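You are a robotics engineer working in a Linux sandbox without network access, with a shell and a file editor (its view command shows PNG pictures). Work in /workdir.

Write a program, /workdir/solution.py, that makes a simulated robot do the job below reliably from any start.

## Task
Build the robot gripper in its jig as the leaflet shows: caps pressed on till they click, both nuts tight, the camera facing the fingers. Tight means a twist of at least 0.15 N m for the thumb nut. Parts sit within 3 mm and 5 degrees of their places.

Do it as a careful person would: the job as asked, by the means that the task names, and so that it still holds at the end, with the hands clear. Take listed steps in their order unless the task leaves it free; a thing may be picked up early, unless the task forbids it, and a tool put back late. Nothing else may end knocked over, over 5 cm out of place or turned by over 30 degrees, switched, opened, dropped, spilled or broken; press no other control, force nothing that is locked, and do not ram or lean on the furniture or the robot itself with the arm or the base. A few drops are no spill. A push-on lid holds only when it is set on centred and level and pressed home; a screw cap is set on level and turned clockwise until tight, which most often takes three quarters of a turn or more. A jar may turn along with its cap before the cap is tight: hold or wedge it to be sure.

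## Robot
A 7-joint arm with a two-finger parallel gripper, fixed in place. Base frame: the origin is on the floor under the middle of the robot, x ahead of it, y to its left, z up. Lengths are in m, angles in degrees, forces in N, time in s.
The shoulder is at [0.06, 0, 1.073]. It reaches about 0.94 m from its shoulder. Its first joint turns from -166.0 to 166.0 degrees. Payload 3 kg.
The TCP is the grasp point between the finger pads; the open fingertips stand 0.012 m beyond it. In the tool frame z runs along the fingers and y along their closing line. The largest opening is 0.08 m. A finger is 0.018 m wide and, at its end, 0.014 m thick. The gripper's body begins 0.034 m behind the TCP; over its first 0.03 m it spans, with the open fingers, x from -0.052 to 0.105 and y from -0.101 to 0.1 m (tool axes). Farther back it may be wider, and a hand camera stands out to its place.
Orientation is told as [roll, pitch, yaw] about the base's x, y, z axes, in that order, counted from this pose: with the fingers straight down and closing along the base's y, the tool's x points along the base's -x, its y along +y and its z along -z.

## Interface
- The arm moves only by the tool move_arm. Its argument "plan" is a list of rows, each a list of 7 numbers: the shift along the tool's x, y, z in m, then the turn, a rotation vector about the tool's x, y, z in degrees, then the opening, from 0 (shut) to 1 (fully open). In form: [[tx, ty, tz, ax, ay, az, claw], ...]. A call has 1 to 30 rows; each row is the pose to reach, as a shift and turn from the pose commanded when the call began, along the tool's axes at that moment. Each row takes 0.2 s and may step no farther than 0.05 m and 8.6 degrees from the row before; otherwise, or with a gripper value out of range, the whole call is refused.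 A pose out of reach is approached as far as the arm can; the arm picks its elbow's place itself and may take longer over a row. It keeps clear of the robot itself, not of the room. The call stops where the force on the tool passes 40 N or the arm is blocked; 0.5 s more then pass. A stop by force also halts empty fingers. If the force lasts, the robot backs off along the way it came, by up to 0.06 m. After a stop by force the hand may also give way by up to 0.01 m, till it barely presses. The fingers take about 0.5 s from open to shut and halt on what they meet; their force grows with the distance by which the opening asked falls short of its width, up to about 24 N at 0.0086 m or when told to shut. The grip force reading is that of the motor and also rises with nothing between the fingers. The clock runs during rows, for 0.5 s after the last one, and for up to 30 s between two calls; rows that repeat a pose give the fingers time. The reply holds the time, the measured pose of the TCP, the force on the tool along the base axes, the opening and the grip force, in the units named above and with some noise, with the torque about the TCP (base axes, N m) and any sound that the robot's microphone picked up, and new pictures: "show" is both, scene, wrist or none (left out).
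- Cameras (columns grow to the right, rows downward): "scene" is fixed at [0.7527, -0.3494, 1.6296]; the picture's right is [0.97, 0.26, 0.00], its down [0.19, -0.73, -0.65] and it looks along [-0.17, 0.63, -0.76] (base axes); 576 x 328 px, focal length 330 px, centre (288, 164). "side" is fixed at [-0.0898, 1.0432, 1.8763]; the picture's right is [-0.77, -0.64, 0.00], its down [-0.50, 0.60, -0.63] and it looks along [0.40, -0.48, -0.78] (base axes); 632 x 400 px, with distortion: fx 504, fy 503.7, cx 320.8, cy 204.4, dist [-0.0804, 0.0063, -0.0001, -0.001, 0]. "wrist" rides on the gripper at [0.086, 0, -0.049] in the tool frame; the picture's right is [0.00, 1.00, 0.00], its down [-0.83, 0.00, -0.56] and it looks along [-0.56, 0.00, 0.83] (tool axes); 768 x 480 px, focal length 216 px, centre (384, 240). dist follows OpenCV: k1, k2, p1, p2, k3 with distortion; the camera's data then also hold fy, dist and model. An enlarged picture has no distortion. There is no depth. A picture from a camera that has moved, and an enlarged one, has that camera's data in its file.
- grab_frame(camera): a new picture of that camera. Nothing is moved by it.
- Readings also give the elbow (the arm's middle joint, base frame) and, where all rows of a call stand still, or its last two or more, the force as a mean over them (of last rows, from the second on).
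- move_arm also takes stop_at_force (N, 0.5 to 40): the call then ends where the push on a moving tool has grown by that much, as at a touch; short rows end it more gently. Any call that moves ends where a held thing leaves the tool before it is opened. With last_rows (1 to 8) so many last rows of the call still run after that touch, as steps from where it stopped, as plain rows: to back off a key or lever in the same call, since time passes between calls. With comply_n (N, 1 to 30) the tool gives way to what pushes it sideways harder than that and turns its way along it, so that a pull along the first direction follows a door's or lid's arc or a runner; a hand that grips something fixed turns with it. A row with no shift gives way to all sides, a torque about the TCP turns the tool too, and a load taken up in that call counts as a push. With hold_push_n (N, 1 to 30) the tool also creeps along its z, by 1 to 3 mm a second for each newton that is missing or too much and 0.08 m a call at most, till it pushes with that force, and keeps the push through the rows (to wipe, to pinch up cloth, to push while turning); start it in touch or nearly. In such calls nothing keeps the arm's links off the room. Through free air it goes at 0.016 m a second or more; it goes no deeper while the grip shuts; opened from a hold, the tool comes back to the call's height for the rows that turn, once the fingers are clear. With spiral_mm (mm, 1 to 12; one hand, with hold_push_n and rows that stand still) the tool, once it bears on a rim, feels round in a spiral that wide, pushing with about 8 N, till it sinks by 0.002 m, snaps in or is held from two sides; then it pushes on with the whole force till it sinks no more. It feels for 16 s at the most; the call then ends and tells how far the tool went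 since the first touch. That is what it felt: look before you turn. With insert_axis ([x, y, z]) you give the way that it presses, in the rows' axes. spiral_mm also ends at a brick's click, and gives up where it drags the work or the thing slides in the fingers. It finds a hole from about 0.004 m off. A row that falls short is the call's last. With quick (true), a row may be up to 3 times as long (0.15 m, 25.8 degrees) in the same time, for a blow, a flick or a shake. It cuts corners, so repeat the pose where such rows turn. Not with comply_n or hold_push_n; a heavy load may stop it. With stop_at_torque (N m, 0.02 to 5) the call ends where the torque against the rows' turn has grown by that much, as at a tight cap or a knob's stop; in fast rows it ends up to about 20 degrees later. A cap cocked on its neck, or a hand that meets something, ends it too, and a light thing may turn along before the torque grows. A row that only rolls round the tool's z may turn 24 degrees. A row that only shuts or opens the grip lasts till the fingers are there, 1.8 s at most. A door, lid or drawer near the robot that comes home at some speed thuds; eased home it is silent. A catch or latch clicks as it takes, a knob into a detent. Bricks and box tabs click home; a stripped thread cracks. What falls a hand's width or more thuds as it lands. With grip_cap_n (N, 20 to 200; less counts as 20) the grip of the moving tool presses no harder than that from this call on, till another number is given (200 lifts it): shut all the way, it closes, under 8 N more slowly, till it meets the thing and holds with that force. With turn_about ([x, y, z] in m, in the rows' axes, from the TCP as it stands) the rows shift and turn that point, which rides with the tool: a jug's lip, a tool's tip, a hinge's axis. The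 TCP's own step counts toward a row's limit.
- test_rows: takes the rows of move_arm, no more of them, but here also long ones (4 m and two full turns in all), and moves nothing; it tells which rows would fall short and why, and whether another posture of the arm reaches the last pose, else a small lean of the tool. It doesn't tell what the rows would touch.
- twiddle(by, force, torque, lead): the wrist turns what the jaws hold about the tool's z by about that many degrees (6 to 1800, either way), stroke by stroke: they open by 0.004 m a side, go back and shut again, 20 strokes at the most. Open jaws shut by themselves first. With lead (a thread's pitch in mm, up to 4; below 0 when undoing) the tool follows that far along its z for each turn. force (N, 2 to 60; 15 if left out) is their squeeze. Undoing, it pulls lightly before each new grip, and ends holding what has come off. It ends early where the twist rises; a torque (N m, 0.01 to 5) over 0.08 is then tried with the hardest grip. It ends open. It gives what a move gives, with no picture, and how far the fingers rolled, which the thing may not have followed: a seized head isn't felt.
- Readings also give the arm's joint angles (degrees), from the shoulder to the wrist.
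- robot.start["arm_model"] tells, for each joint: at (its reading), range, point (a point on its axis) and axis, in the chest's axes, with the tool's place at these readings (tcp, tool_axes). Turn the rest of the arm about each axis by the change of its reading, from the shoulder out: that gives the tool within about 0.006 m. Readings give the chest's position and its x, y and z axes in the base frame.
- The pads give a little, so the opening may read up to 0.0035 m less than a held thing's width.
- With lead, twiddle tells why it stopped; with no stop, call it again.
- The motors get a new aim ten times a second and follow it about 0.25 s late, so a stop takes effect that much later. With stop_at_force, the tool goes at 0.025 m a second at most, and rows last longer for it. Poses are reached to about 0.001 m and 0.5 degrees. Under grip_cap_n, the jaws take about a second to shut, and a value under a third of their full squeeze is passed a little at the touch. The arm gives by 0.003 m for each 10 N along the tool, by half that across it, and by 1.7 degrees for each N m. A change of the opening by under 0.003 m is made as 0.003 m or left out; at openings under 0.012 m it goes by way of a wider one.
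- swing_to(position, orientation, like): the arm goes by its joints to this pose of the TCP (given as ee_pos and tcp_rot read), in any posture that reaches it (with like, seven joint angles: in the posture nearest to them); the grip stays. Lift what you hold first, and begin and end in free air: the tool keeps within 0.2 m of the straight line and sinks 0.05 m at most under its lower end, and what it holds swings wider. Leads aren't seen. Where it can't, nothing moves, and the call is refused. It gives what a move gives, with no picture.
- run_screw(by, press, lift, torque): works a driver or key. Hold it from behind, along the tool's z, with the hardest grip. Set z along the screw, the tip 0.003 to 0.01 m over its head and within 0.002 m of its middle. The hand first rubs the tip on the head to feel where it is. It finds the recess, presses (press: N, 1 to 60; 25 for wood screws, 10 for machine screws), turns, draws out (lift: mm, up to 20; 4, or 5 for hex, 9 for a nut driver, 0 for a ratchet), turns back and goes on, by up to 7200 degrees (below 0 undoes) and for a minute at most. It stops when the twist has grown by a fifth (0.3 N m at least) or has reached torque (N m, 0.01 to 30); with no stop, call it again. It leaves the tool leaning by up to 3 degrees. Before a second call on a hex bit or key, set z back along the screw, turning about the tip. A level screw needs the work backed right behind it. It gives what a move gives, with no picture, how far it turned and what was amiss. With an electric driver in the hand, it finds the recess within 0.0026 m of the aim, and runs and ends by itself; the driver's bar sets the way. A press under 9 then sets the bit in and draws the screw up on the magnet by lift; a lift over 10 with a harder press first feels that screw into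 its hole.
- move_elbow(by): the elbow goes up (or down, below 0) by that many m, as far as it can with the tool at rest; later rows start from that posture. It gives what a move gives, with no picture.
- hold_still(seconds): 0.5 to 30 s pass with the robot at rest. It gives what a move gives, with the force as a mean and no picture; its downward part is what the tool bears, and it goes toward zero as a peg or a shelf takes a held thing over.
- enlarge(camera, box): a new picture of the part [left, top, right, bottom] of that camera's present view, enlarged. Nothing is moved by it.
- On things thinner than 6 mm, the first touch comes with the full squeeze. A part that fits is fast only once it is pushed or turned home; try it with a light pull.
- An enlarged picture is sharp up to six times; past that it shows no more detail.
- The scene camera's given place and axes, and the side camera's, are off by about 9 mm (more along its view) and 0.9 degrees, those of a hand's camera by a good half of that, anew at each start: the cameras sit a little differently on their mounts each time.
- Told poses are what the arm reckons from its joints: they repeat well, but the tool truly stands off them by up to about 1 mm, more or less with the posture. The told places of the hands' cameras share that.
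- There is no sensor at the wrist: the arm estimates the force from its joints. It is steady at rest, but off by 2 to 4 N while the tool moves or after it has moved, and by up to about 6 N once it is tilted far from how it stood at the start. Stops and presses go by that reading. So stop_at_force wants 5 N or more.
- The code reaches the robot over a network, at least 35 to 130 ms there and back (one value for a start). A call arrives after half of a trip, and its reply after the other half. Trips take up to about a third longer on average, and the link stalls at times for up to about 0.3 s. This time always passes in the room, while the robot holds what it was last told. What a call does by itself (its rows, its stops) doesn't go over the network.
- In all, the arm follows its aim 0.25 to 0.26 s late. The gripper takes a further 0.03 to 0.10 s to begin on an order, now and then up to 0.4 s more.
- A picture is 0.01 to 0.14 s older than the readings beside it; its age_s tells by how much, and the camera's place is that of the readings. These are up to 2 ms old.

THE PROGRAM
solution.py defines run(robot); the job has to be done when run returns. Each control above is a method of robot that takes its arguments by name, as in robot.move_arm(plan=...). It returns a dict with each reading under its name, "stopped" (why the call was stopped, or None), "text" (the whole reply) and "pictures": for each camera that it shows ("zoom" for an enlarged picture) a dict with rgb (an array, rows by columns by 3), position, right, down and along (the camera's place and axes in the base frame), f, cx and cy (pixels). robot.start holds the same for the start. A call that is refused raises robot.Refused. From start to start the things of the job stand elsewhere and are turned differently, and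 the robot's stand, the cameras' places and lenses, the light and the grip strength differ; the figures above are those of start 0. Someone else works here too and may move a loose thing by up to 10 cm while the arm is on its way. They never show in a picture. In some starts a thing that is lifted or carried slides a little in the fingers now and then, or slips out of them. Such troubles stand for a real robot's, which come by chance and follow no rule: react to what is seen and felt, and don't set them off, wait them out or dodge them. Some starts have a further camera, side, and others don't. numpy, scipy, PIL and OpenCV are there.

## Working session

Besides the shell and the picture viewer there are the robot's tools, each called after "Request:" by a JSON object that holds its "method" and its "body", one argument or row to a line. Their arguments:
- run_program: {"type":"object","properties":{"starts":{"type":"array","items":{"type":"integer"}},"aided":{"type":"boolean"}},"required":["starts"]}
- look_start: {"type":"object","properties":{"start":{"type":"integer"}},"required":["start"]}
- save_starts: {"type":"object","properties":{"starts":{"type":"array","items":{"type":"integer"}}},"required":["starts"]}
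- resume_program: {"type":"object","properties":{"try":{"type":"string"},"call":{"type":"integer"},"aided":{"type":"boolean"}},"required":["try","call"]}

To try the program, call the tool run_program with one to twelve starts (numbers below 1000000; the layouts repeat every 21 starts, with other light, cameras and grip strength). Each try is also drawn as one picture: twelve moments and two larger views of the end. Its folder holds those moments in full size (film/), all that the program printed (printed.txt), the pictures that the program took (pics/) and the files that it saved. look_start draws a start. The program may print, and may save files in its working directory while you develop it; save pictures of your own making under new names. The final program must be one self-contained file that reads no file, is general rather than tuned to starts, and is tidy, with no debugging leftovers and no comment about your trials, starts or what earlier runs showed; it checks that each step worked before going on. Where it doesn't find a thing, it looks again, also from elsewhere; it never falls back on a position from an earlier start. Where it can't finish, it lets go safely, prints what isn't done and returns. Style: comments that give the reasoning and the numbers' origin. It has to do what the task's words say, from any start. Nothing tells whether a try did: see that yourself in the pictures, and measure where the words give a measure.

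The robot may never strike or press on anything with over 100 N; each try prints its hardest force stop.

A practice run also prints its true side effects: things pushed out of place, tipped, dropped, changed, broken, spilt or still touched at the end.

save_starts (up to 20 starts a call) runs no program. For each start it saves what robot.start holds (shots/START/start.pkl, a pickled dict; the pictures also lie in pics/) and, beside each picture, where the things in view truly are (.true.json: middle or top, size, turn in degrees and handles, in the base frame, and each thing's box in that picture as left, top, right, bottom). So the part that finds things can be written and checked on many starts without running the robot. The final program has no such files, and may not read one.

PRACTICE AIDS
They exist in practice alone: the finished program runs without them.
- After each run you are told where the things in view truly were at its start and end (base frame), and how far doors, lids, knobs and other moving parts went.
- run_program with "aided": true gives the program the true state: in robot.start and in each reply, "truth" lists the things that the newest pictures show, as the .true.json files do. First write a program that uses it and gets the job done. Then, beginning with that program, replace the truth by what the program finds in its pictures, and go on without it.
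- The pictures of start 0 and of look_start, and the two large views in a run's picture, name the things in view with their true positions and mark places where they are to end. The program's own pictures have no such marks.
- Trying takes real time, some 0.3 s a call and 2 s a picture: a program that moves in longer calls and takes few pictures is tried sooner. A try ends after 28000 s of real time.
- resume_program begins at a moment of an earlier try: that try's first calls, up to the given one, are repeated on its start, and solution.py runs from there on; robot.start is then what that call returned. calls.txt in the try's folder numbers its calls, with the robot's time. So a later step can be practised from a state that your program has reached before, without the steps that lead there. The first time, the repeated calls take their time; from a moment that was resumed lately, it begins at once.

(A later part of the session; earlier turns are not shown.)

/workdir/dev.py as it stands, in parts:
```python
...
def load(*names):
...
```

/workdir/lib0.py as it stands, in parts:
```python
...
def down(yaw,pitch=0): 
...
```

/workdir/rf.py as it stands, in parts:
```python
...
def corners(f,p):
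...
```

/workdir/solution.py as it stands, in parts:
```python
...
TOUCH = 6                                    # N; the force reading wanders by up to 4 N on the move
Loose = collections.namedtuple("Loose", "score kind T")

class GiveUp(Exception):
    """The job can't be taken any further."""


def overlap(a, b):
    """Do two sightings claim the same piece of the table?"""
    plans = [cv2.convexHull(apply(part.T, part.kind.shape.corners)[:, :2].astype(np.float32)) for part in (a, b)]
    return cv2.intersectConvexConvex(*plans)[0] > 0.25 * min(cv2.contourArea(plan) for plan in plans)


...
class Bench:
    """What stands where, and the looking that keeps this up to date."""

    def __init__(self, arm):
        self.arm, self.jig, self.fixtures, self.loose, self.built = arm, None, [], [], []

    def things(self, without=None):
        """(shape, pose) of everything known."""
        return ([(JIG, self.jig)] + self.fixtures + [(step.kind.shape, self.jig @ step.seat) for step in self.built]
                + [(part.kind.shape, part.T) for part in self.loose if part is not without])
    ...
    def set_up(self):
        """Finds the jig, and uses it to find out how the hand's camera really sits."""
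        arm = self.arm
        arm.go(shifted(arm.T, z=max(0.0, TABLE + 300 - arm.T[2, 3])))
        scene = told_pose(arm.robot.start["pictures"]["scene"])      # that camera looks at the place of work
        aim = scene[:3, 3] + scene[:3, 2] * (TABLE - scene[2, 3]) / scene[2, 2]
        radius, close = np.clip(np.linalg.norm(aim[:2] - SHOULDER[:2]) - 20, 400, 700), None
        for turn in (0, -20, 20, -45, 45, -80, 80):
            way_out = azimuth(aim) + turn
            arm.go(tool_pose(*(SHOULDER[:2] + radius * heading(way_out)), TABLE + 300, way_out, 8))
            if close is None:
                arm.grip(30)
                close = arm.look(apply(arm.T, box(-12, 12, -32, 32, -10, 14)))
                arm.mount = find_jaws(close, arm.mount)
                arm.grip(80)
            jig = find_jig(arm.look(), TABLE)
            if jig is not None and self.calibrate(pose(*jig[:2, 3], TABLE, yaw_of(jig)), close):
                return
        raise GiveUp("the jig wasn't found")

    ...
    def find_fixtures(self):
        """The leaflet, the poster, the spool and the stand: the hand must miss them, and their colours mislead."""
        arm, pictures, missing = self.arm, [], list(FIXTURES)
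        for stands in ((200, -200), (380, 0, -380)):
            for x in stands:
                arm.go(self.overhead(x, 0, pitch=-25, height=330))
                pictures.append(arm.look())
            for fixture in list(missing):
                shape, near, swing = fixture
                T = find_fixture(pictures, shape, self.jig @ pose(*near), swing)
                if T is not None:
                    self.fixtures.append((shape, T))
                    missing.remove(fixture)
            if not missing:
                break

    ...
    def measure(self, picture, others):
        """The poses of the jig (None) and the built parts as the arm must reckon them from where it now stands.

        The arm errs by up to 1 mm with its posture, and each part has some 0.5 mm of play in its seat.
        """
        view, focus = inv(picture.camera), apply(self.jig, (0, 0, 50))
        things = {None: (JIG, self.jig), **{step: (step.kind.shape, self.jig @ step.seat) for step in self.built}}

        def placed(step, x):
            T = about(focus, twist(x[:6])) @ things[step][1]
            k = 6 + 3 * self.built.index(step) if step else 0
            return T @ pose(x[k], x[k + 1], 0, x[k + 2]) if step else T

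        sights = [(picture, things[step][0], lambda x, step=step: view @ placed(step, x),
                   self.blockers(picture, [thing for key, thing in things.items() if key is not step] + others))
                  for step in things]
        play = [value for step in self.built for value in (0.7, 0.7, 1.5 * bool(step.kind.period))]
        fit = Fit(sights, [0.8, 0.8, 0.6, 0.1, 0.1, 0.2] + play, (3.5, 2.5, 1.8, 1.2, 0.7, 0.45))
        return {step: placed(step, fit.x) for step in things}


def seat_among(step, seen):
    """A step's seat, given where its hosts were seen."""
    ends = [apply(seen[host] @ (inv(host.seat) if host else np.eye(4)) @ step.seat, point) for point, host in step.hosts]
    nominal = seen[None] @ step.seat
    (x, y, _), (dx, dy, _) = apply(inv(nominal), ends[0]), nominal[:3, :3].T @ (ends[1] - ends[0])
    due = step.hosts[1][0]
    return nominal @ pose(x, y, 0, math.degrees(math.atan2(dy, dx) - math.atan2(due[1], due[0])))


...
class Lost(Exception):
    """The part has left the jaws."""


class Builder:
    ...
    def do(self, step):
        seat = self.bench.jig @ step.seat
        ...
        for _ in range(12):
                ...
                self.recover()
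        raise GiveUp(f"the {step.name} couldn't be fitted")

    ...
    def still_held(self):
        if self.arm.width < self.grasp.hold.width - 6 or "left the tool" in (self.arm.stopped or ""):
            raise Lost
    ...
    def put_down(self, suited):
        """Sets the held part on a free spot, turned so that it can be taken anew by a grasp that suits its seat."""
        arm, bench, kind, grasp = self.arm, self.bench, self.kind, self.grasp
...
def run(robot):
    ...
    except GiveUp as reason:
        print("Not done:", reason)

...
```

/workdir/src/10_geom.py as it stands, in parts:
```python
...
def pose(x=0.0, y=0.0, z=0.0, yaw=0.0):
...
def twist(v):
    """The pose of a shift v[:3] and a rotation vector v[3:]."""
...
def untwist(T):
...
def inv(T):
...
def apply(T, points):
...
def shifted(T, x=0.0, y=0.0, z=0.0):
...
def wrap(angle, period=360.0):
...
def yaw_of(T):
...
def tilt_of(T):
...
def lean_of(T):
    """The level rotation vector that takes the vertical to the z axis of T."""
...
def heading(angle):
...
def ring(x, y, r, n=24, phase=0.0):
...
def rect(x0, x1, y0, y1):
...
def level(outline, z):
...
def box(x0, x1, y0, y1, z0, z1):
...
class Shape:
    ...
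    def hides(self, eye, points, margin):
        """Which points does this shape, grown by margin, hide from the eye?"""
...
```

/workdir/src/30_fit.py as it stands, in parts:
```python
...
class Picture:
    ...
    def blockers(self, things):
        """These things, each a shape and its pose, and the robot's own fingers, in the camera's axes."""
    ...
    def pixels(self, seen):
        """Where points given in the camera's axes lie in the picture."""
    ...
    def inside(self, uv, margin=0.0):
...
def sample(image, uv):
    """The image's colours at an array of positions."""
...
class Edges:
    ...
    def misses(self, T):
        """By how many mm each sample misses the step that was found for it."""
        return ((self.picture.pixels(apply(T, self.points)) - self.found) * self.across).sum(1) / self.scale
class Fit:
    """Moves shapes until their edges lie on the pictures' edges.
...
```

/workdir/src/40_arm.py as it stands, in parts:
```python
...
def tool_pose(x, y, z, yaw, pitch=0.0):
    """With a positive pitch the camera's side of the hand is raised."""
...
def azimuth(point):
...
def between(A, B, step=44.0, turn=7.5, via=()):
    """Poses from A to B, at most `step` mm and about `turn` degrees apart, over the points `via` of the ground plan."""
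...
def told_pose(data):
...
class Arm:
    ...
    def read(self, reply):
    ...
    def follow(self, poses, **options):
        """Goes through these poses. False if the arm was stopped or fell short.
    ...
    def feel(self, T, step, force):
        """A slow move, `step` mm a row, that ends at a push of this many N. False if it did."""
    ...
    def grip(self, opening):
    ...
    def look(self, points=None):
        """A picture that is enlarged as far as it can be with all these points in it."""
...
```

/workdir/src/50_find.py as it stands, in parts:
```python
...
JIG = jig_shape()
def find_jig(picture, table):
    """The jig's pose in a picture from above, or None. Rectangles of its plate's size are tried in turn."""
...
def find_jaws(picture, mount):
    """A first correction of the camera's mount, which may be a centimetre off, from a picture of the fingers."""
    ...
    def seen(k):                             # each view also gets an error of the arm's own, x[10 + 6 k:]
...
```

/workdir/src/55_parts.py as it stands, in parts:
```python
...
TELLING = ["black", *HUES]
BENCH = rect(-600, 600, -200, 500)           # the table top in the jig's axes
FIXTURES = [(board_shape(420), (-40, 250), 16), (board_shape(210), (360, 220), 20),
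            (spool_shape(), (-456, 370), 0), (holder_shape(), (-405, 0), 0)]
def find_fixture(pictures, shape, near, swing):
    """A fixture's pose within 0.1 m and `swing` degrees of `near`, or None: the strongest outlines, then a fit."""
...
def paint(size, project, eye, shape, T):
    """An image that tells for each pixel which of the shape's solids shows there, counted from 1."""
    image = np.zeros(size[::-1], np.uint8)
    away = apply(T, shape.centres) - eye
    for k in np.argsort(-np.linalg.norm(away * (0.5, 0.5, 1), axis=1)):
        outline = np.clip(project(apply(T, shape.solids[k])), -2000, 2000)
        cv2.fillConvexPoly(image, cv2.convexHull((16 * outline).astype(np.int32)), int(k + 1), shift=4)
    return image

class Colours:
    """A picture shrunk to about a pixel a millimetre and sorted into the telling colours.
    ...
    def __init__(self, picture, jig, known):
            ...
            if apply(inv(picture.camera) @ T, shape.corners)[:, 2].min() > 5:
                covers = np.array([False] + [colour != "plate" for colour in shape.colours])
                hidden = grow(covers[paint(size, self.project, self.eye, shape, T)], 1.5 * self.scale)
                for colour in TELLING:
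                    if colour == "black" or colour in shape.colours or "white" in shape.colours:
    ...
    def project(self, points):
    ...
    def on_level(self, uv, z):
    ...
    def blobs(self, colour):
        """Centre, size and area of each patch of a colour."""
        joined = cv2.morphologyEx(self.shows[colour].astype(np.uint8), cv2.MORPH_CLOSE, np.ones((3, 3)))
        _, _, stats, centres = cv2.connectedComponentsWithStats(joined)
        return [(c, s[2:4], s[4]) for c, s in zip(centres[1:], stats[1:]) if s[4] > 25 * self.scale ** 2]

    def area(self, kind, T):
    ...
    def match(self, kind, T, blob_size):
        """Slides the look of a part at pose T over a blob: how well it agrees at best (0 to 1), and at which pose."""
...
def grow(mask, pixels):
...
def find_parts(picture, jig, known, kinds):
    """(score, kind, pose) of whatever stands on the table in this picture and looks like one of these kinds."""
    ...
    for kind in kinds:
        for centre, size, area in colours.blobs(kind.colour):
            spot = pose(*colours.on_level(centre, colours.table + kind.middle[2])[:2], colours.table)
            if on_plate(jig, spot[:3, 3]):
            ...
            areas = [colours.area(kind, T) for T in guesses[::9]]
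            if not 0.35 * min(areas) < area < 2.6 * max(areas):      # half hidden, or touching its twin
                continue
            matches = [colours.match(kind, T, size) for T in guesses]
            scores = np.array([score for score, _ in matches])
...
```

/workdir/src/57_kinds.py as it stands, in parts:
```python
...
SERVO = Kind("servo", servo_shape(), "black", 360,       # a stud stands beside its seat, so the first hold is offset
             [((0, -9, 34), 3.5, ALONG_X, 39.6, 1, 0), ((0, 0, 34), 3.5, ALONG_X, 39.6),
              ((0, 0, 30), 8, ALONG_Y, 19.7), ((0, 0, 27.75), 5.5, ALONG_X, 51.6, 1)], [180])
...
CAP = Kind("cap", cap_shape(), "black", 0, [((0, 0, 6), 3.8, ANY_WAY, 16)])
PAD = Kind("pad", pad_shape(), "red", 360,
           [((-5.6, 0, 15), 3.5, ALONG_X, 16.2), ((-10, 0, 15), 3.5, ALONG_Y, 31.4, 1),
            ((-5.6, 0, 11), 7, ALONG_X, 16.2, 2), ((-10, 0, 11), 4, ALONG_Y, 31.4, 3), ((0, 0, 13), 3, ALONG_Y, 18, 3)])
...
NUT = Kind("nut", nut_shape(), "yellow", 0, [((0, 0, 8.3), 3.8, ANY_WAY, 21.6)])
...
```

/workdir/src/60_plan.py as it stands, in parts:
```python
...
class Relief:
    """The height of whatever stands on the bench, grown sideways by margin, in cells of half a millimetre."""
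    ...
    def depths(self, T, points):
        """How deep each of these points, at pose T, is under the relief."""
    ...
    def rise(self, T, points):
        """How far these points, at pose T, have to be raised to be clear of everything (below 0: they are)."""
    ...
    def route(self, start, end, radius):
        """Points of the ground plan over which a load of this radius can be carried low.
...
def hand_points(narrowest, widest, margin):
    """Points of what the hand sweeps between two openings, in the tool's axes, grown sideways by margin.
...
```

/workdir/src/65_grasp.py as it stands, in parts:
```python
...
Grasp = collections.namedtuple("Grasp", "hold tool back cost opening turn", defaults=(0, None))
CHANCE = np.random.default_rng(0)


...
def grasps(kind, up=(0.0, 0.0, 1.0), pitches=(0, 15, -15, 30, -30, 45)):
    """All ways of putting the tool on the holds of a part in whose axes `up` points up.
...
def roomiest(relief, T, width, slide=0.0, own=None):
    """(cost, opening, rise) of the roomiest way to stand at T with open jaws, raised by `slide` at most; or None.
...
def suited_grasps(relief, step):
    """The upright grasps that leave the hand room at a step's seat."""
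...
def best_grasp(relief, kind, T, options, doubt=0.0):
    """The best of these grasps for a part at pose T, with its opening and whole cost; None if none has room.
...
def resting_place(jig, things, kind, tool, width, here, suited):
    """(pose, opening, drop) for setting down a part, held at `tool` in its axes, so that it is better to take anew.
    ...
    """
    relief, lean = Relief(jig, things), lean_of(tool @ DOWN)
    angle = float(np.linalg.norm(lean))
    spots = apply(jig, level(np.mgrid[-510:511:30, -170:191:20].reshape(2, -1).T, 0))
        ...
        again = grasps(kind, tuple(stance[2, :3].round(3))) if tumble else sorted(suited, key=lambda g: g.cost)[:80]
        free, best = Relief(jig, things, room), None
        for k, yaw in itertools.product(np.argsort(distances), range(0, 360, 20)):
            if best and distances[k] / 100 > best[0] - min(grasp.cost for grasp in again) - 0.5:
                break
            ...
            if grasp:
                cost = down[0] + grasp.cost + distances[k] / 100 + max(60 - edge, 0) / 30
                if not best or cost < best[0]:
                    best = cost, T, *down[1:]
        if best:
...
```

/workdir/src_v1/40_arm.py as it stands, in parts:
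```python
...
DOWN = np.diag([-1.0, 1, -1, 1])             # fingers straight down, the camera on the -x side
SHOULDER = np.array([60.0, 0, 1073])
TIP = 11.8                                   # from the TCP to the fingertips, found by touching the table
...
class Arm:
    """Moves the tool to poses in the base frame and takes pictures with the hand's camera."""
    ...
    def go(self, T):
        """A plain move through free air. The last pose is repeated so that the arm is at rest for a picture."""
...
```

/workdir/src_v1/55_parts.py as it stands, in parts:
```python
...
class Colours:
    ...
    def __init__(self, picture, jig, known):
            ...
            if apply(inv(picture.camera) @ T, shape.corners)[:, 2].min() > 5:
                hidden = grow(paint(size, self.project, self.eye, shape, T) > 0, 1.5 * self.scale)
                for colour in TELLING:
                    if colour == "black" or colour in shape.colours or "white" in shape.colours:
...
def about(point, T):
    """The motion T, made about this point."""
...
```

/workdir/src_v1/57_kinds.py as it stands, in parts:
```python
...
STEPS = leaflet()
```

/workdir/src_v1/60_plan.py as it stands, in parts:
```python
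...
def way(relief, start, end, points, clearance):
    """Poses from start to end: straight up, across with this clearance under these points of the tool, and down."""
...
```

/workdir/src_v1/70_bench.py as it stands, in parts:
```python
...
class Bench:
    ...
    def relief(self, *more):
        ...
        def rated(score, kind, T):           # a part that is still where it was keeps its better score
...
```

```bash
cd /workdir; python - <<'EOF'
p='/workdir/src/55_parts.py'; s=open(p).read()
s=s.replace('''                covers = np.array([False] + [colour != "plate" for colour in shape.colours])
                hidden = grow(covers[paint(size, self.project, self.eye, shape, T)], 1.5 * self.scale)
''','''                hidden = grow(paint(size, self.project, self.eye, shape, T) > 0, 1.5 * self.scale)
''')
s=s.replace('''    """An image that tells for each pixel which of the shape's solids shows there, counted from 1."""''',
'''    """An image that tells for each pixel which of the shape's solids shows there, counted from 1.

    The jig's plate is left out: it is nearly as light as the table, and a part may come to lie on it.
    """''')
s=s.replace('''        outline = np.clip(project(apply(T, shape.solids[k])), -2000, 2000)
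        cv2.fillConvexPoly(image, cv2.convexHull((16 * outline).astype(np.int32)), int(k + 1), shift=4)
''','''        if shape.colours[k] != "plate":
            outline = np.clip(project(apply(T, shape.solids[k])), -2000, 2000)
            cv2.fillConvexPoly(image, cv2.convexHull((16 * outline).astype(np.int32)), int(k + 1), shift=4)
''')
s=s.replace('''        """Centre, size and area of each patch of a colour."""''','''        """The pixels of each patch of a colour."""''')
s=s.replace('''        _, _, stats, centres = cv2.connectedComponentsWithStats(joined)
        return [(c, s[2:4], s[4]) for c, s in zip(centres[1:], stats[1:]) if s[4] > 25 * self.scale ** 2]
''','''        count, labels, stats, _ = cv2.connectedComponentsWithStats(joined)
        return [np.argwhere(labels == k)[:, ::-1] for k in range(1, count) if stats[k, 4] > 25 * self.scale ** 2]
''')
s=s.replace('''        for centre, size, area in colours.blobs(kind.colour):
            spot = pose(*colours.on_level(centre, ''','''        for blob in colours.blobs(kind.colour):
            spot = pose(*colours.on_level(blob.mean(0), ''')
s=s.replace("< area < 2.6 * max(areas):      # half","< len(blob) < 2.6 * max(areas):     # half")
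s=s.replace("colours.match(kind, T, size) for T","colours.match(kind, T, np.ptp(blob, axis=0)) for T")
s+='''def tumbled_guesses(views, relief, kind, point):
    """Poses, any way up, in which a part near this point fills its patch of colour in each of several views.

    Some hundred random poses each take random steps, ever smaller, and keep those that make them agree better.
    """
    shades = np.array([*kind.shape.colours, "clear"])[kind.shape.owner]
    chosen = CHANCE.permutation(np.flatnonzero(~np.isin(shades, ("clear", "steel"))))[:160]
    points, own = kind.shape.points[chosen] - kind.middle, np.isin(shades[chosen], (kind.colour, "brass"))
    compass, targets, normal, right = ring(0, 0, 1, 16), [], 0.01 * np.eye(3), 0.01 * point
    for view in views:
        blobs = [(len(blob) ** 0.5 - np.linalg.norm(blob - view.project(point), axis=1).min(), blob)
                 for blob in view.blobs(kind.colour)]
        if blobs:
            blob = max(blobs, key=lambda rated: rated[0])[1]
            bare = (sum(view.shows.values()) == 0).astype(np.uint8)
            gaps = np.minimum(cv2.distanceTransform(bare, cv2.DIST_L2, 3) / view.scale, 8 - 7 * view.open["black"].__eq__(0))
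            targets.append((view, gaps.astype(np.float32), np.percentile(blob @ compass.T, 99, axis=0)))
            ray = view.on_level(blob.mean(0), view.table) - view.eye
            aside = np.eye(3) - np.outer(ray, ray) / (ray @ ray)
            normal, right = normal + aside, right + aside @ view.eye
    if len(targets) < 2:
        return []

    def misfit(turns, middles):
        placed = middles[:, None] + points @ turns.transpose(0, 2, 1)
        floating = np.clip(-relief.depths(np.eye(4), placed).max(1) - 1, 0, 15)
        total = 0.3 * floating + np.maximum(relief.jig[2, 3] - placed[..., 2].min(1), 0)
        for view, gaps, extents in targets:
            uv = view.project(placed)
            total += 2 * sample(gaps, uv)[..., 0].mean(1)                # of the part outside the colours
            total += np.clip((extents - (uv[:, own] @ compass.T).max(1)) / view.scale, 0, 8).mean(1)    # and the reverse
        return total

    turns = Rotation.random(3000, CHANCE).as_matrix()
    middles = np.linalg.solve(normal, right) + CHANCE.normal(0, 1, (3000, 3))
    costs = misfit(turns, middles)
    turns, middles, costs = (values[np.argsort(costs)[:300]] for values in (turns, middles, costs))
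    for size in np.geomspace(1, 0.1, 50):
        tried = (Rotation.from_rotvec(CHANCE.normal(0, 0.25 * size, (300, 3))).as_matrix() @ turns,
                 middles + CHANCE.normal(0, 2.5 * size, (300, 3)))
        new = misfit(*tried)
        for kept, values in zip((turns, middles, costs), (*tried, new)):
            kept[new <= costs] = values[new <= costs]
    guesses, axes = [], [2] if kind.period < 360 else [0, 2]
    for k in np.argsort(costs):
        if len(guesses) < 14 and all((turns[k] * T[:3, :3]).sum(0)[axes].min() < 0.94 for T in guesses):
            guesses.append(pose(*middles[k]))
            guesses[-1][:3, :3] = turns[k]
    return [T @ pose(*-kind.middle) for T in guesses]


def find_pose(pictures, relief, known, kind, point, guesses):
    """(support, pose) of a part that lies any way up near a point, from close pictures taken from several sides."""
    def fitted(T, reaches, play):            # each view may also be shifted by the arm's own error, x[6 + 3 k:]
        middle = apply(T, kind.middle)
        sights = [(picture, kind.shape, lambda x, k=k, view=inv(picture.camera):
                   view @ shifted(about(middle, twist(x)), *x[6 + 3 * k:9 + 3 * k]) @ T, picture.blockers(near))
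                  for k, picture in enumerate(pictures)]
        fit = Fit(sights, [3, 3, 3, 10, 10, 10] + [play] * 3 * len(pictures), reaches)
        T = about(middle, twist(fit.x)) @ T
        return fit.evidence + 0.02 * fit.count * T[2, 2], fit.support, T     # a pad looks the same both ways up

    near = [(shape, T) for shape, T in known if np.linalg.norm(apply(T, shape.corners) - point, axis=1).min() < 150]
    upright = [T for picture in pictures for _, _, T in find_parts(picture, relief.jig, known, [kind])
               if np.linalg.norm(apply(T, kind.middle)[:2] - point[:2]) < 40]
    tumbled = tumbled_guesses([Colours(picture, relief.jig, known) for picture in pictures], relief, kind, point)
    rough = sorted((fitted(T, (4, 3, 2, 1.2), 0) for T in [*guesses, *upright, *tumbled]), key=lambda fit: -fit[0])
    if not rough:
        return 0.0, None
    centre = (kind.shape.corners.min(0) + kind.shape.corners.max(0)) / 2
    flips = [about(centre, twist([0, 0, 0, *turn])) for turn in 180 * np.eye(3)] + [pose(yaw=a) for a in kind.twins]
    rivals = [T for _, _, T in rough[:4]] + [rough[0][2] @ flip for flip in flips]
    return max((fitted(T, (3, 2, 1.2, 0.7, 0.45), 0.4) for T in rivals), key=lambda fit: fit[0])[1:]


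'''
s=s.replace('8 - 7 * view.open["black"].__eq__(0))','1 + 7 * view.open["black"])')
s=s.replace('''BENCH = rect(''','''CHANCE = np.random.default_rng(0)
BENCH = rect(''')
open(p,'w').write(s)
p='/workdir/src/65_grasp.py'; s=open(p).read()
s=s.replace("CHANCE = np.random.default_rng(0)\n","")
open(p,'w').write(s)
EOF
grep -n "kept\[" -B3 src/55_parts.py
```

```text
203-                 middles + CHANCE.normal(0, 2.5 * size, (300, 3)))
204-        new = misfit(*tried)
205-        for kept, values in zip((turns, middles, costs), (*tried, new)):
206:            kept[new <= costs] = values[new <= costs]
```

```bash
cd /workdir; cat > src/70_bench.py <<'EOF'
# ---------------------------------------------------------------- knowing the bench

TABLE = 735.0                                # a first guess; the calibration measures it
SURE = 0.55                                  # a sighting that scores less may be a shadow or another part
FOUND = 0.62                                 # a close fit has a support of 0.7 or more if right, about 0.4 if wrong
Loose = collections.namedtuple("Loose", "score kind T")      # a part seen from close by scores 1


class GiveUp(Exception):
    """The job can't be taken any further."""


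def overlap(a, b):
    """Do two sightings claim the same piece of the table?"""
    plans = [cv2.convexHull(apply(part.T, part.kind.shape.corners)[:, :2].astype(np.float32)) for part in (a, b)]
    return cv2.intersectConvexConvex(*plans)[0] > 0.25 * min(cv2.contourArea(plan) for plan in plans)


def around(point, radius):
    return level(rect(-radius, radius, -radius, radius), 0) + point


def middle_of(part):
    return apply(part.T, part.kind.middle)


class Bench:
    """What stands where, and the looking that keeps this up to date."""

    def __init__(self, arm):
        self.arm, self.jig, self.fixtures, self.loose, self.built = arm, None, [], [], []

    def things(self, without=None, least=0.0, steps=None):
        """(shape, pose) of everything known, with the gripper built as far as it is, or as far as `steps`."""
        return ([(JIG, self.jig)] + self.fixtures
                + [(step.kind.shape, self.jig @ step.seat) for step in (self.built if steps is None else steps)]
                + [(part.kind.shape, part.T) for part in self.loose if part is not without and part.score >= least])

    def needed(self):
        return list(dict.fromkeys(step.kind for step in STEPS if step not in self.built))

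    def stands(self, part):
        return tilt_of(part.T) < 3 and abs(part.T[2, 3] - self.jig[2, 3]) < 2.5

    def forget(self, *parts):
        self.loose = [other for other in self.loose if not any(other is part for part in parts)]

    def place(self, kind, T):
        """Notes a part whose pose is known for sure, in place of whatever was guessed to be there."""
        part = Loose(1.0, kind, T)
        self.forget(*(other for other in self.loose if overlap(other, part) and (other.kind is kind or other.score < 1)))
        self.loose.append(part)
        return part

    def travel(self, T, opening=None, load=None):
        """Takes the tool over everything known to T, or to as low above it as is safe. False if it was stopped.

        load: points of the held part in the tool's axes. On the move the arm strays by up to half a row's length,
        so it leaves close quarters slowly, and its further rows are no longer than its clearance.
        """
        arm, relief = self.arm, Relief(self.jig, self.things(), 8)
        widths = round(arm.width), round(arm.width if opening is None else opening)
        points = hand_points(min(widths), max(widths), 0.0)
        points = points if load is None else np.r_[points, load]
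        start, end = (shifted(U, z=max(relief.rise(U, points) + 12, 0)) for U in (arm.T, T))
        if load is not None:
            via = relief.route(start[:3, 3], end[:3, 3], min(np.linalg.norm(load[:, :2], axis=1).max(), 50))
            return arm.follow(between(arm.T, start, 6) + way(relief, start, end, points, 17, via))
        if start[2, 3] > arm.T[2, 3] + 5 and not arm.follow(between(arm.T, start, 6)):
            return False
        arm.opening = arm.opening if opening is None else opening
        return arm.follow(way(relief, start, end, points, 40))

    def overhead(self, place, yaw, pitch=8.0):
        """A tool pose at this place and yaw, or as near to them as the arm's reach allows."""
        out = place[:2] - SHOULDER[:2]
        x, y = SHOULDER[:2] + out * min(1.0, (790 - 0.3 * (place[2] - TABLE)) / np.linalg.norm(out))
        turn = np.clip(wrap(yaw - azimuth(place) - 45) + 45, -90, 180)
        return tool_pose(x, y, place[2], azimuth(place) + turn, pitch)

    def set_up(self):
        """Finds the jig, and uses it to find out how the hand's camera really sits."""
        arm = self.arm
        arm.go(shifted(arm.T, z=max(0.0, TABLE + 300 - arm.T[2, 3])))
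        scene = told_pose(arm.robot.start["pictures"]["scene"])      # that camera looks at the place of work
        aim = scene[:3, 3] + scene[:3, 2] * (TABLE - scene[2, 3]) / scene[2, 2]
        radius, close = np.clip(np.linalg.norm(aim[:2] - SHOULDER[:2]) - 20, 400, 700), None
        for turn in (0, -20, 20, -45, 45, -80, 80):
            way_out = azimuth(aim) + turn
            arm.go(tool_pose(*(SHOULDER[:2] + radius * heading(way_out)), TABLE + 300, way_out, 8))
            if close is None:
                arm.grip(30)
                close = arm.look(apply(arm.T, box(-12, 12, -32, 32, -10, 14)))
                arm.mount = find_jaws(close, arm.mount)
                arm.grip(80)
            jig = find_jig(arm.look(), TABLE)
            if jig is not None and self.calibrate(pose(*jig[:2, 3], TABLE, yaw_of(jig)), close):
                return
        raise GiveUp("the jig wasn't found")

    def calibrate(self, jig, close):
        arm, views, middle = self.arm, [], apply(jig, (0, 20, 135))
        for yaw in azimuth(middle) + np.array([-80, 5, 90, 170]):
            arm.go(tool_pose(*(middle[:2] + 10 * heading(yaw)), middle[2], yaw))
            views.append(arm.look(apply(jig, JIG.corners)))
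        arm.go(shifted(arm.T, z=165))
        mount, jig, support = calibrate(arm.mount, jig, views, close)
        if support > 0.6:
            arm.mount, self.jig = mount, jig
        return self.jig is not None

    def find_fixtures(self):
        """The leaflet, the poster, the spool and the stand: the hand must miss them, and their colours mislead."""
        arm, pictures, missing = self.arm, [], list(FIXTURES)
        for stands in ((200, -200), (380, 0, -380)):
            for x in stands:
                arm.go(self.overhead(apply(self.jig, (x, 0, 330)), yaw_of(self.jig) + 90, -25))
                pictures.append(arm.look())
            for fixture in list(missing):
                shape, near, swing = fixture
                T = find_fixture(pictures, shape, self.jig @ pose(*near), swing)
                if T is not None:
                    self.fixtures.append((shape, T))
                    missing.remove(fixture)
            if not missing:
                break

    def survey(self, turn=0.0, spot=None):
        """Pictures from above: one of what is round a spot, or else eight of the whole bench."""
        if spot is not None:
            foot = np.r_[spot[:2], self.jig[2, 3]]
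            self.travel(self.overhead(foot + (0, 0, 240), azimuth(foot) + 30 + turn), 80)
            yield self.arm.look(around(foot, 170))
            return
        for x in (-420, -140, 140, 420):
            self.travel(self.overhead(apply(self.jig, (x, 35, 340)), yaw_of(self.jig) + 90 + turn), 80)
            for near, far in ((-205, 70), (-10, 265)):
                yield self.arm.look(apply(self.jig, level(rect(x - 190, x + 190, near, far), 0)))

    def review(self, picture):
        """Brings the list of the parts that stand on the table up to date with what a picture shows."""
        def in_view(part):
            points = apply(inv(picture.camera) @ part.T, part.kind.shape.points[::8])
            hidden = [shape.hides(inv(T)[:3, 3], apply(inv(T), points), 0)
                      for shape, T in picture.blockers(self.things(part))]
            return picture.inside(picture.pixels(points), 4).all() and np.any(hidden, axis=0).mean() < 0.2

        def rated(score, kind, T):           # a part that is still where it was keeps its better score
            there = [part.score for part in due if part.kind is kind and np.abs(part.T - T).max() < 4
                     and abs(wrap(yaw_of(part.T) - yaw_of(T), kind.period or 1)) < 8]
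            return Loose(max([score] + there) if score > 0.25 else score, kind, T)

        due = [part for part in self.loose if self.stands(part) and in_view(part)]
        self.forget(*due)
        for least in (SURE, 0.3):            # the sure ones first: they may hide others, or be taken for them
            found = [rated(*found) for found in find_parts(picture, self.jig, self.things(), self.needed())]
            for part in sorted(found, key=lambda part: -part.score):
                if part.score > least and not any(overlap(part, other) for other in self.loose):
                    self.loose.append(part)

    def refit(self, part, picture, guesses):
        """A loose part as its edges in a close picture place it; None, and it is forgotten, if they don't."""
        self.forget(part)
        kind, view, fits = part.kind, inv(picture.camera), []
        blockers = picture.blockers(self.things())
        spread = [2, 2, 0.6, 0, 0, 4 * bool(kind.period)] if self.stands(part) else [2, 2, 0.7, 1.5, 1.5, 3]
        for T in guesses:
            middle = apply(T, kind.middle)
            fit = Fit([(picture, kind.shape, lambda x: view @ about(middle, twist(x)) @ T, blockers)], spread,
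                      (3, 2, 1.2, 0.7, 0.45))
            fits.append((fit.share, fit.support, about(middle, twist(fit.x)) @ T))
        _, support, T = max(fits, key=lambda fit: fit[0])
        return self.place(kind, T) if support > FOUND else None

    def confirm(self, part):
        """A loose part as it lies now, seen from close by: someone may have moved it. None if it isn't found."""
        kind, middle = part.kind, middle_of(part)
        picture = self.arm.look(np.r_[around(middle, 50), apply(part.T, kind.shape.corners)])
        self.review(picture)
        rivals = [other for other in self.loose if overlap(other, part) and (other.kind is kind or other.score < SURE)]
        self.forget(*rivals)
        guesses = [part.T] + [other.T for other in rivals if other.kind is kind and other is not part]
        if self.stands(part):
            guesses += [T @ pose(yaw=yaw) for T in guesses for yaw in kind.twins]
        found = self.refit(part, picture, guesses)
        if not found:                        # what the picture made of it may be a part that has been knocked over
            self.forget(*(other for other in self.loose if other.kind is kind and other.score < SURE))
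        return found

    def inspect(self, kind, point, guesses=(), least=SURE):
        """A part that lies any way up near this point, from three close pictures; None if there is none."""
        pictures = []
        for turn in (-65, 45, 155):
            self.travel(self.overhead(point + (0, 0, 85), azimuth(point) + turn, 0), 80)
            pictures.append(self.arm.look(around(point, kind.radius + 25)))
        support, T = find_pose(pictures, Relief(self.jig, self.things(least=least)), self.things(least=least),
                               kind, point, guesses)
        return self.place(kind, T) if support > FOUND else None

    def search(self, kind, spot=None):
        """Finds a part that has fallen or been moved by the patches of its colour that nothing known accounts for.

        It looks round a spot, or else over the whole bench; the last time also at what was taken for other parts.
        """
        for turn, least in ((0, SURE), (75, SURE), (-75, 1.0)):
            known, leads, tried = self.things(least=least), [], []
            relief = Relief(self.jig, known)
            for picture in self.survey(turn, spot):
                colours = Colours(picture, self.jig, known)
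                for blob in colours.blobs(kind.colour):
                    ray = np.array([colours.on_level(blob.mean(0), colours.table + z) for z in range(108, 0, -4)])
                    point = ray[np.argmax(relief.depths(np.eye(4), ray) > -10)]
                    odd = abs(math.log(len(blob) / colours.scale ** 2 / kind.area))
                    if odd < 2:
                        leads.append((odd + (0 if spot is None else np.linalg.norm((point - spot)[:2]) / 150), point))
            for _, point in sorted(leads, key=lambda lead: lead[0]):
                if len(tried) < 3 and all(np.linalg.norm(point - other) > 25 for other in tried):
                    tried.append(point)
                    part = self.inspect(kind, point, least=least)
                    if part:
                        return part
        return None

    def measure(self, picture, others):
        """The poses of the jig (None) and the built parts as the arm must reckon them from where it now stands.

        The arm errs by up to 1 mm with its posture, and each part has some 0.5 mm of play in its seat.
        """
        view, focus = inv(picture.camera), apply(self.jig, (0, 0, 50))
        things = {None: (JIG, self.jig), **{step: (step.kind.shape, self.jig @ step.seat) for step in self.built}}

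        def placed(step, x):
            T = about(focus, twist(x[:6])) @ things[step][1]
            k = 6 + 3 * self.built.index(step) if step else 0
            return T @ pose(x[k], x[k + 1], 0, x[k + 2]) if step else T

        sights = [(picture, things[step][0], lambda x, step=step: view @ placed(step, x),
                   picture.blockers([thing for key, thing in things.items() if key is not step] + others))
                  for step in things]
        play = [value for step in self.built for value in (0.7, 0.7, 1.5 * bool(step.kind.period))]
        fit = Fit(sights, [0.8, 0.8, 0.6, 0.1, 0.1, 0.2] + play, (3.5, 2.5, 1.8, 1.2, 0.7, 0.45))
        return {step: placed(step, fit.x) for step in things}


def seat_among(step, seen):
    """A step's seat, given where its hosts were seen."""
    ends = [apply(seen[host] @ (inv(host.seat) if host else np.eye(4)) @ step.seat, point) for point, host in step.hosts]
    nominal = seen[None] @ step.seat
    (x, y, _), (dx, dy, _) = apply(inv(nominal), ends[0]), nominal[:3, :3].T @ (ends[1] - ends[0])
    due = step.hosts[1][0]
    return nominal @ pose(x, y, 0, math.degrees(math.atan2(dy, dx) - math.atan2(due[1], due[0])))


EOF
```

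```text
(no output)
```

```bash
cd /workdir; cat > src/80_job.py <<'EOF'
# ---------------------------------------------------------------- handling the parts

class Lost(Exception):
    """The part has left the jaws."""


class Hand:
    """Takes up loose parts, carries them and sets them down, and knows how they sit in the jaws."""

    def __init__(self, robot):
        self.arm = Arm(robot)
        self.bench = Bench(self.arm)
        self.kind = self.grasp = self.held = None        # what is in the jaws, by which grasp, its pose in the tool
        self.doubt, self._suited = 0.0, {}

    def suited(self, kind):
        """The grasps that suit the next seat for a part of this kind."""
        step = next(step for step in STEPS if step.kind is kind and step not in self.bench.built)
        if step not in self._suited:
            then = self.bench.things(least=np.inf, steps=STEPS[:STEPS.index(step)])
            self._suited[step] = suited_grasps(Relief(self.bench.jig, then), step)
        return self._suited[step]

    def choose(self, part, steps=None, direct=True):
        """A grasp that also suits the seat if there is one, else any that gets the part up; None if none does."""
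        relief, kind = Relief(self.bench.jig, self.bench.things(part, steps=steps)), part.kind
        options = self.suited(kind) if direct and tilt_of(part.T) < 25 else []
        return (best_grasp(relief, kind, part.T, options, self.doubt)
                or best_grasp(relief, kind, part.T, grasps(kind, tuple(part.T[2, :3].round(2))), self.doubt))

    def pick(self, part):
        """True once the part is in the jaws. It is looked at from above, and again when they stand round it."""
        arm, bench, kind, spot = self.arm, self.bench, part.kind, middle_of(part)
        grasp = self.choose(part)
        bench.travel(part.T @ grasp.tool @ pose(z=-75), grasp.opening)
        part = bench.confirm(part)
        for _ in range(3):
            grasp = part and self.choose(part)
            if not grasp:
                break
            target, corners = part.T @ grasp.tool, apply(part.T, kind.shape.corners)
            back = part.T[:3, :3] @ grasp.back * (corners[:, 2].max() - target[2, 3] + TIP + 5)
            if not bench.travel(shifted(target, *back), grasp.opening):
                return False
            arm.feel(target, 3, TOUCH)
            part = bench.refit(part, arm.look(np.r_[corners, around(target[:3, 3], 16)]), [part.T])
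            if part and self.close_on(part, grasp):
                return True
        if not part:
            bench.search(kind, spot)
        return False

    def close_on(self, part, grasp):
        """Shuts the jaws if they stand within 2 mm and 2.5 degrees of the grasp. True if they then hold its width."""
        arm, seen = self.arm, inv(self.arm.T) @ part.T
        off = apply(seen, grasp.hold.middle) - apply(inv(grasp.tool), grasp.hold.middle)
        if np.abs(off).max() > 2 or (seen @ grasp.tool)[1, 1] < math.cos(math.radians(2.5)):
            return False
        arm.grip(0)
        if abs(arm.width - grasp.hold.width + 0.5) > 3:
            arm.grip(grasp.opening)
            return False
        self.bench.forget(part)
        self.kind, self.grasp, self.held = part.kind, grasp, shifted(inv(grasp.tool), off[0], 0, off[2])
        return True

    def still_held(self):
        if self.arm.width < self.grasp.hold.width - 6 or "left the tool" in self.arm.stopped:
            raise Lost

    def recover(self):
        """Looks for a part that has slipped out: it lies near where the hand has stopped."""
        arm, kind, spot = self.arm, self.kind, apply(self.arm.T @ self.held, self.kind.middle)
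        self.kind = None
        arm.go(shifted(arm.T, z=80), 10)
        return self.bench.search(kind, spot) or self.bench.search(kind)

    def carry(self, T):
        """Takes the held part to the pose T. False if the arm didn't get there."""
        arm, goal = self.arm, T @ inv(self.held)
        arrived = self.bench.travel(goal, load=apply(self.held, self.kind.body))
        self.still_held()
        if arrived and arm.T[2, 3] > goal[2, 3] + 2:
            arm.feel(goal, 4, TOUCH)
            self.still_held()
        return arrived

    def look_at_held(self, *more):
        """Finds the part's pose in the jaws anew, for it may have slid or tipped. The picture, if it shows the part."""
        kind, view = self.kind, inv(self.arm.mount)
        picture = self.arm.look(np.concatenate([apply(self.arm.T @ self.held, kind.shape.corners), *more]))
        pivot = apply(self.held, self.grasp.hold.middle)
        sights = [(picture, kind.shape, lambda x: view @ about(pivot, twist(x)) @ self.held, picture.blockers([]))]
        fit = Fit(sights, [0.5, 0.3, 0.4, 0.7, 1.0, 1.5 * bool(kind.period)])
        starts = [fit.x]
        if fit.support < 0.8:
            starts += [(x, 0, z, 0, tip, 0) for x in (-4, 0, 4) for z in (0, 3, 6, 9) for tip in range(-24, 25, 6)]
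        slid = max((Fit(sights, [4, 0.4, 5, 1.5, 15, 2 * bool(kind.period)], start=start) for start in starts),
                   key=lambda fit: fit.count)
        if slid.count > 1.03 * fit.count or np.abs(fit.x[[0, 2, 4]] / (0.8, 0.8, 1.5)).max() > 1:
            fit = slid
        if fit.support < 0.5:
            return None
        self.held = about(pivot, twist(fit.x)) @ self.held
        return picture

    def put_down(self):
        """Sets the held part on a free spot, turned so that it can be taken anew by a grasp that suits its seat."""
        arm, bench, kind = self.arm, self.bench, self.kind
        for _ in range(3):
            held = self.held
            plan = resting_place(bench.jig, bench.things(steps=STEPS), kind, inv(held), self.grasp.hold.width,
                                 apply(arm.T @ held, kind.middle), self.suited(kind))
            if plan is None:
                raise GiveUp(f"there is no room to set down the {kind.name}")
            T, opening, drop = plan
            if self.carry(shifted(T, z=16)):
                self.look_at_held()
                change = untwist(about(-np.asarray(self.grasp.hold.middle), inv(held) @ self.held))
                if np.abs(change[:3]).max() < 2 and np.abs(change[3:]).max() < 5:
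                    break
        arm.feel(shifted(T, z=drop or -1.0) @ inv(self.held), 1.5, TOUCH)
        self.still_held()
        self.let_go(opening)
        if tilt_of(T) < 3:
            bench.place(kind, T)
        else:
            bench.search(kind, apply(T, kind.middle))

    def let_go(self, opening):
        arm = self.arm
        top = apply(arm.T @ self.held, self.kind.shape.corners)[:, 2].max()
        arm.grip(min(opening, self.grasp.opening))
        arm.feel(shifted(arm.T, z=top + TIP + 8 - arm.T[2, 3]), 4, 15)
        self.kind = None


EOF
cat > src/85_build.py <<'EOF'
# ---------------------------------------------------------------- building the gripper

def sits(kind, T, seat):
    """Is a part at pose T in its seat? The limits stay inside the task's 3 mm and 5 degrees."""
    off = inv(seat) @ T
    if np.linalg.norm(apply(off, kind.middle) - kind.middle) > 2.5:
        return False
    if not kind.period:                      # a pin or stud keeps it straight; a picture tells its tilt only roughly
        return tilt_of(off) < 10
    return tilt_of(off) < 4.5 and abs(wrap(yaw_of(off), kind.period)) < 4.5


class Builder(Hand):
    """Fetches each part in the leaflet's order, sets it in its seat and checks it."""

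    def build(self):
        bench = self.bench
        bench.set_up()
        bench.find_fixtures()
        for picture in bench.survey():
            bench.review(picture)
        for step in STEPS:
            self.do(step)

    def do(self, step):
        self.doubt = 0.0
        for attempt in range(16):
            part = (attempt < 6 and self.shut_in()) or self.next_part(step)
            try:
                if not self.pick(part):
                    self.doubt += 1.0
                elif part.kind is not step.kind or self.grasp.turn is None or not self.insert(step):
                    self.put_down()
                elif self.check(step):
                    self.bench.built.append(step)
                    return
            except Lost:
                self.recover()
        raise GiveUp(f"the {step.name} couldn't be fitted")

    def shut_in(self):
        """A part that is to be moved now, since the growing gripper would leave no room to take it in its turn."""
        bench = self.bench
        for part in bench.loose:
            turns = [k for k, step in enumerate(STEPS) if step.kind is part.kind and step not in bench.built]
            if turns and part.score > SURE and np.linalg.norm(middle_of(part) - bench.jig[:3, 3]) < 280:
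                now, then = (self.choose(part, steps, False) for steps in (None, STEPS[:turns[-1]]))
                if now and (not then or then.cost > max(now.cost + 2, 7) + self.doubt):
                    return part
        return None

    def next_part(self, step):
        """The nearest part for a step that can be got hold of, or else a part that lies in the way of one."""
        def nearest(parts, point):
            return sorted(parts, key=lambda part: (part.score < SURE, np.linalg.norm(middle_of(part) - point)))

        bench = self.bench
        for last in (False, True):
            parts = nearest((part for part in bench.loose if part.kind is step.kind), (bench.jig @ step.seat)[:3, 3])
            neighbours = [other for part in parts for other in nearest(bench.loose, middle_of(part))
                          if other.kind in bench.needed() and np.linalg.norm(middle_of(other) - middle_of(part)) < 130]
            for part in parts + neighbours:
                if self.choose(part):
                    return part
            bench.forget(*parts)
            if last or not bench.search(step.kind):
                raise GiveUp(f"no {step.kind.name} " + ("can be got hold of" if parts else "was found"))

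    def insert(self, step):
        """True once the held part is in its seat and let go; False if it is still held and has to be taken anew."""
        arm, bench, kind, grasp = self.arm, self.bench, self.kind, self.grasp
        planned, relief = bench.jig @ step.seat @ grasp.turn, Relief(bench.jig, bench.things())
        for attempt in range(4):
            picture = self.carry(shifted(planned, z=step.entry + 18)) and self.look_at_held(
                apply(planned, kind.shape.corners), around(apply(planned, grasp.hold.middle), 25))
            room = roomiest(relief, planned @ inv(self.held), grasp.hold.width, step.slide + 1)
            if not picture or not room or tilt_of(planned @ inv(self.held) @ DOWN) > (7 if step.catch else 12):
                return False
            seen = bench.measure(picture, [(kind.shape, arm.T @ self.held)])
            seat = seat_among(step, seen) @ grasp.turn
            if self.lower(step, seat, max(room[2], step.catch), attempt > 0):
                break
            arm.feel(shifted(seat, z=step.entry + 6) @ inv(self.held), 3, 15)
            self.still_held()
        else:
            return False
        if kind is CAP:
            self.press(seat, room[1])
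        elif kind is NUT:
            self.tighten(seat, room[1])
        else:
            if kind is PAD:
                self.centre(seen[None] @ step.seat)
            self.let_go(room[1])
        arm.go(shifted(arm.T, z=apply(seat, grasp.hold.middle)[2] + 58 - arm.T[2, 3]), 10)
        return True

    def lower(self, step, seat, gap, feel_round):
        """Lowers the held part to `gap` mm over its seat. False if it stands on something higher up."""
        arm, home = self.arm, seat @ inv(self.held)
        for height, stride, force in ((step.entry + 9, 2, TOUCH), (step.entry + 2.5, 2, TOUCH), (gap - 1, 1.2, 8)):
            arm.feel(shifted(home, z=height), stride, force)
            self.still_held()
        if feel_round and arm.T[2, 3] - home[2, 3] > gap + 2.5:
            arm.follow([arm.T] * 3, hold_push_n=8, spiral_mm=3)
            self.still_held()
        return arm.T[2, 3] - home[2, 3] < gap + 2.5

    def centre(self, place):
        """Draws a finger, which has some 3 degrees of play on its pins, to its place by the pad that is now in it."""
        off = place[:3, 3] - (self.arm.T @ self.held)[:3, 3]
        if np.linalg.norm(off[:2]) > 1.2:
            self.arm.feel(shifted(self.arm.T, *off[:2]), 1, 8)

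    def upright_over(self, seat, height):
        """The tool's pose on a seat's axis with the fingertips so high over it, turned as it is now."""
        return tool_pose(*seat[:2, 3], seat[2, 3] + height + TIP, yaw_of(self.arm.T @ DOWN))

    def press(self, seat, opening):
        """Presses a cap on till it clicks, which takes about 20 N; if it doesn't, again with the shut fingertips."""
        arm = self.arm
        arm.sounds.clear()
        arm.feel(shifted(arm.T, z=-10), 0.7, 26)
        self.let_go(opening)
        for force in (28, 34):
            if any(word in sound for sound in arm.sounds for word in ("snap", "click")):
                break
            arm.grip(0)
            arm.feel(self.upright_over(seat, 0), 0.8, force)
            arm.go(self.upright_over(seat, 20), 4)

    def tighten(self, seat, opening):
        """Screws a nut down its six turns of 0.8 mm, until it has twice stood a twist well over the 0.15 N m asked."""
        arm, hold = self.arm, self.grasp.hold
        arm.grip(opening)
        arm.feel(self.upright_over(seat, hold.middle[2] - hold.depth + 5), 1, TOUCH)
        arm.grip(0)
        arm.feel(shifted(arm.T, z=-1.5), 1, TOUCH)
        wound, stood = arm.last_joint, 0
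        for _ in range(8):                   # a call makes about three turns
            arm.read(self.arm.robot.twiddle(by=1800, force=60, torque=0.25, lead=0.8))
            stood = stood + 1 if "torque asked for" in arm.stopped else 0
            if stood == 2:
                break
        self.kind, arm.opening = None, arm.width
        clear = shifted(arm.T, z=25)
        arm.follow([shifted(arm.T, z=z) for z in range(5, 26, 5)]
                   + [clear @ pose(yaw=yaw) for yaw in np.linspace(0, wound - arm.last_joint, 16)])      # unwinds
        if stood < 2:
            raise GiveUp("a nut can't be made tight")

    def check(self, step):
        """Looks whether a part sits in its seat. If it doesn't, it is noted where it lies, as a loose part."""
        arm, bench, kind = self.arm, self.bench, step.kind
        nominal = bench.jig @ step.seat
        picture = arm.look(np.r_[apply(nominal, kind.shape.corners), around(apply(nominal, kind.middle), 40)])
        seat = seat_among(step, bench.measure(picture, [(kind.shape, nominal)]))
        view, middle = inv(picture.camera), apply(seat, kind.middle)
        sights = [(picture, kind.shape, lambda x: view @ about(middle, twist(x)) @ seat, picture.blockers(bench.things()))]
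        fit = max((Fit(sights, [1, 1, 4, 2, 2, 3 * bool(kind.period)], start=[0, 0, z, 0, 0, 0]) for z in range(0, 13, 3)),
                  key=lambda fit: fit.count)
        T = about(middle, twist(fit.x)) @ seat
        if fit.support > FOUND and sits(kind, T, seat):
            return True
        part = bench.inspect(kind, middle, [seat, T])
        if part and sits(kind, part.T, seat):
            bench.forget(part)
            return True
        if not part and fit.support > 0.45 and sits(kind, T, seat):      # faint, but where it was felt to go home
            return True
        if not part:
            bench.search(kind, middle)
        return False

    def withdraw(self):
        """Leaves the bench with empty jaws, well above the work."""
        arm = self.arm
        if self.kind:
            try:
                self.put_down()
            except (GiveUp, Lost):
                arm.feel(shifted(arm.T, z=TABLE - arm.T[2, 3]), 4, TOUCH)
                arm.grip(arm.width + 8)
        arm.go(shifted(arm.T, z=max(TABLE + 320 - arm.T[2, 3], 0)), 15)


def run(robot):
    builder = Builder(robot)
    try:
        builder.build()
    except (GiveUp, robot.Refused) as reason:
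        print("Stopped:", reason)
    builder.withdraw()
    left = [step.name for step in STEPS if step not in builder.bench.built]
    print("Not done: " + ", ".join(left) if left else "The gripper is built.")
EOF
python - <<'EOF'
p='/workdir/src/65_grasp.py'; s=open(p).read()
s=s.replace("        free, best = Relief(jig, things, room), None\n","        free, best, ideal = Relief(jig, things, room), None, min(grasp.cost for grasp in again)\n")
s=s.replace("distances[k] / 100 > best[0] - min(grasp.cost for grasp in again) - 0.5","distances[k] / 100 > best[0] - ideal - 0.8")
s=s.replace("    relief, lean = Relief(jig, things), lean_of(tool @ DOWN)\n","    relief, crowd, lean = Relief(jig, things), Relief(jig, things, 45), lean_of(tool @ DOWN)\n")
s=s.replace("""                cost = down[0] + grasp.cost + distances[k] / 100 + max(60 - edge, 0) / 30
""","""                cost = down[0] + grasp.cost + distances[k] / 100 + max(60 - edge, 0) / 30
                cost += 2.5 * (crowd.rise(T, kind.body[::3]) > 0.5)      # it might be in another part's way
""")
open(p,'w').write(s)
p='/workdir/src/57_kinds.py'; s=open(p).read()
s=s.replace("((0, -9, 34), 3.5","((0, -9.5, 34), 3.5")
open(p,'w').write(s)
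EOF
./build.sh; python -c "import solution"; cat build.sh
```

```text
1844 solution.py
#!/bin/bash
# build.sh [extra files] -> solution.py
cd /workdir; cat src/[0-8]*.py "$@" > solution.py; python -m pyflakes solution.py 2>/dev/null; python -c "import ast;ast.parse(open('solution.py').read())"; wc -l solution.py
```

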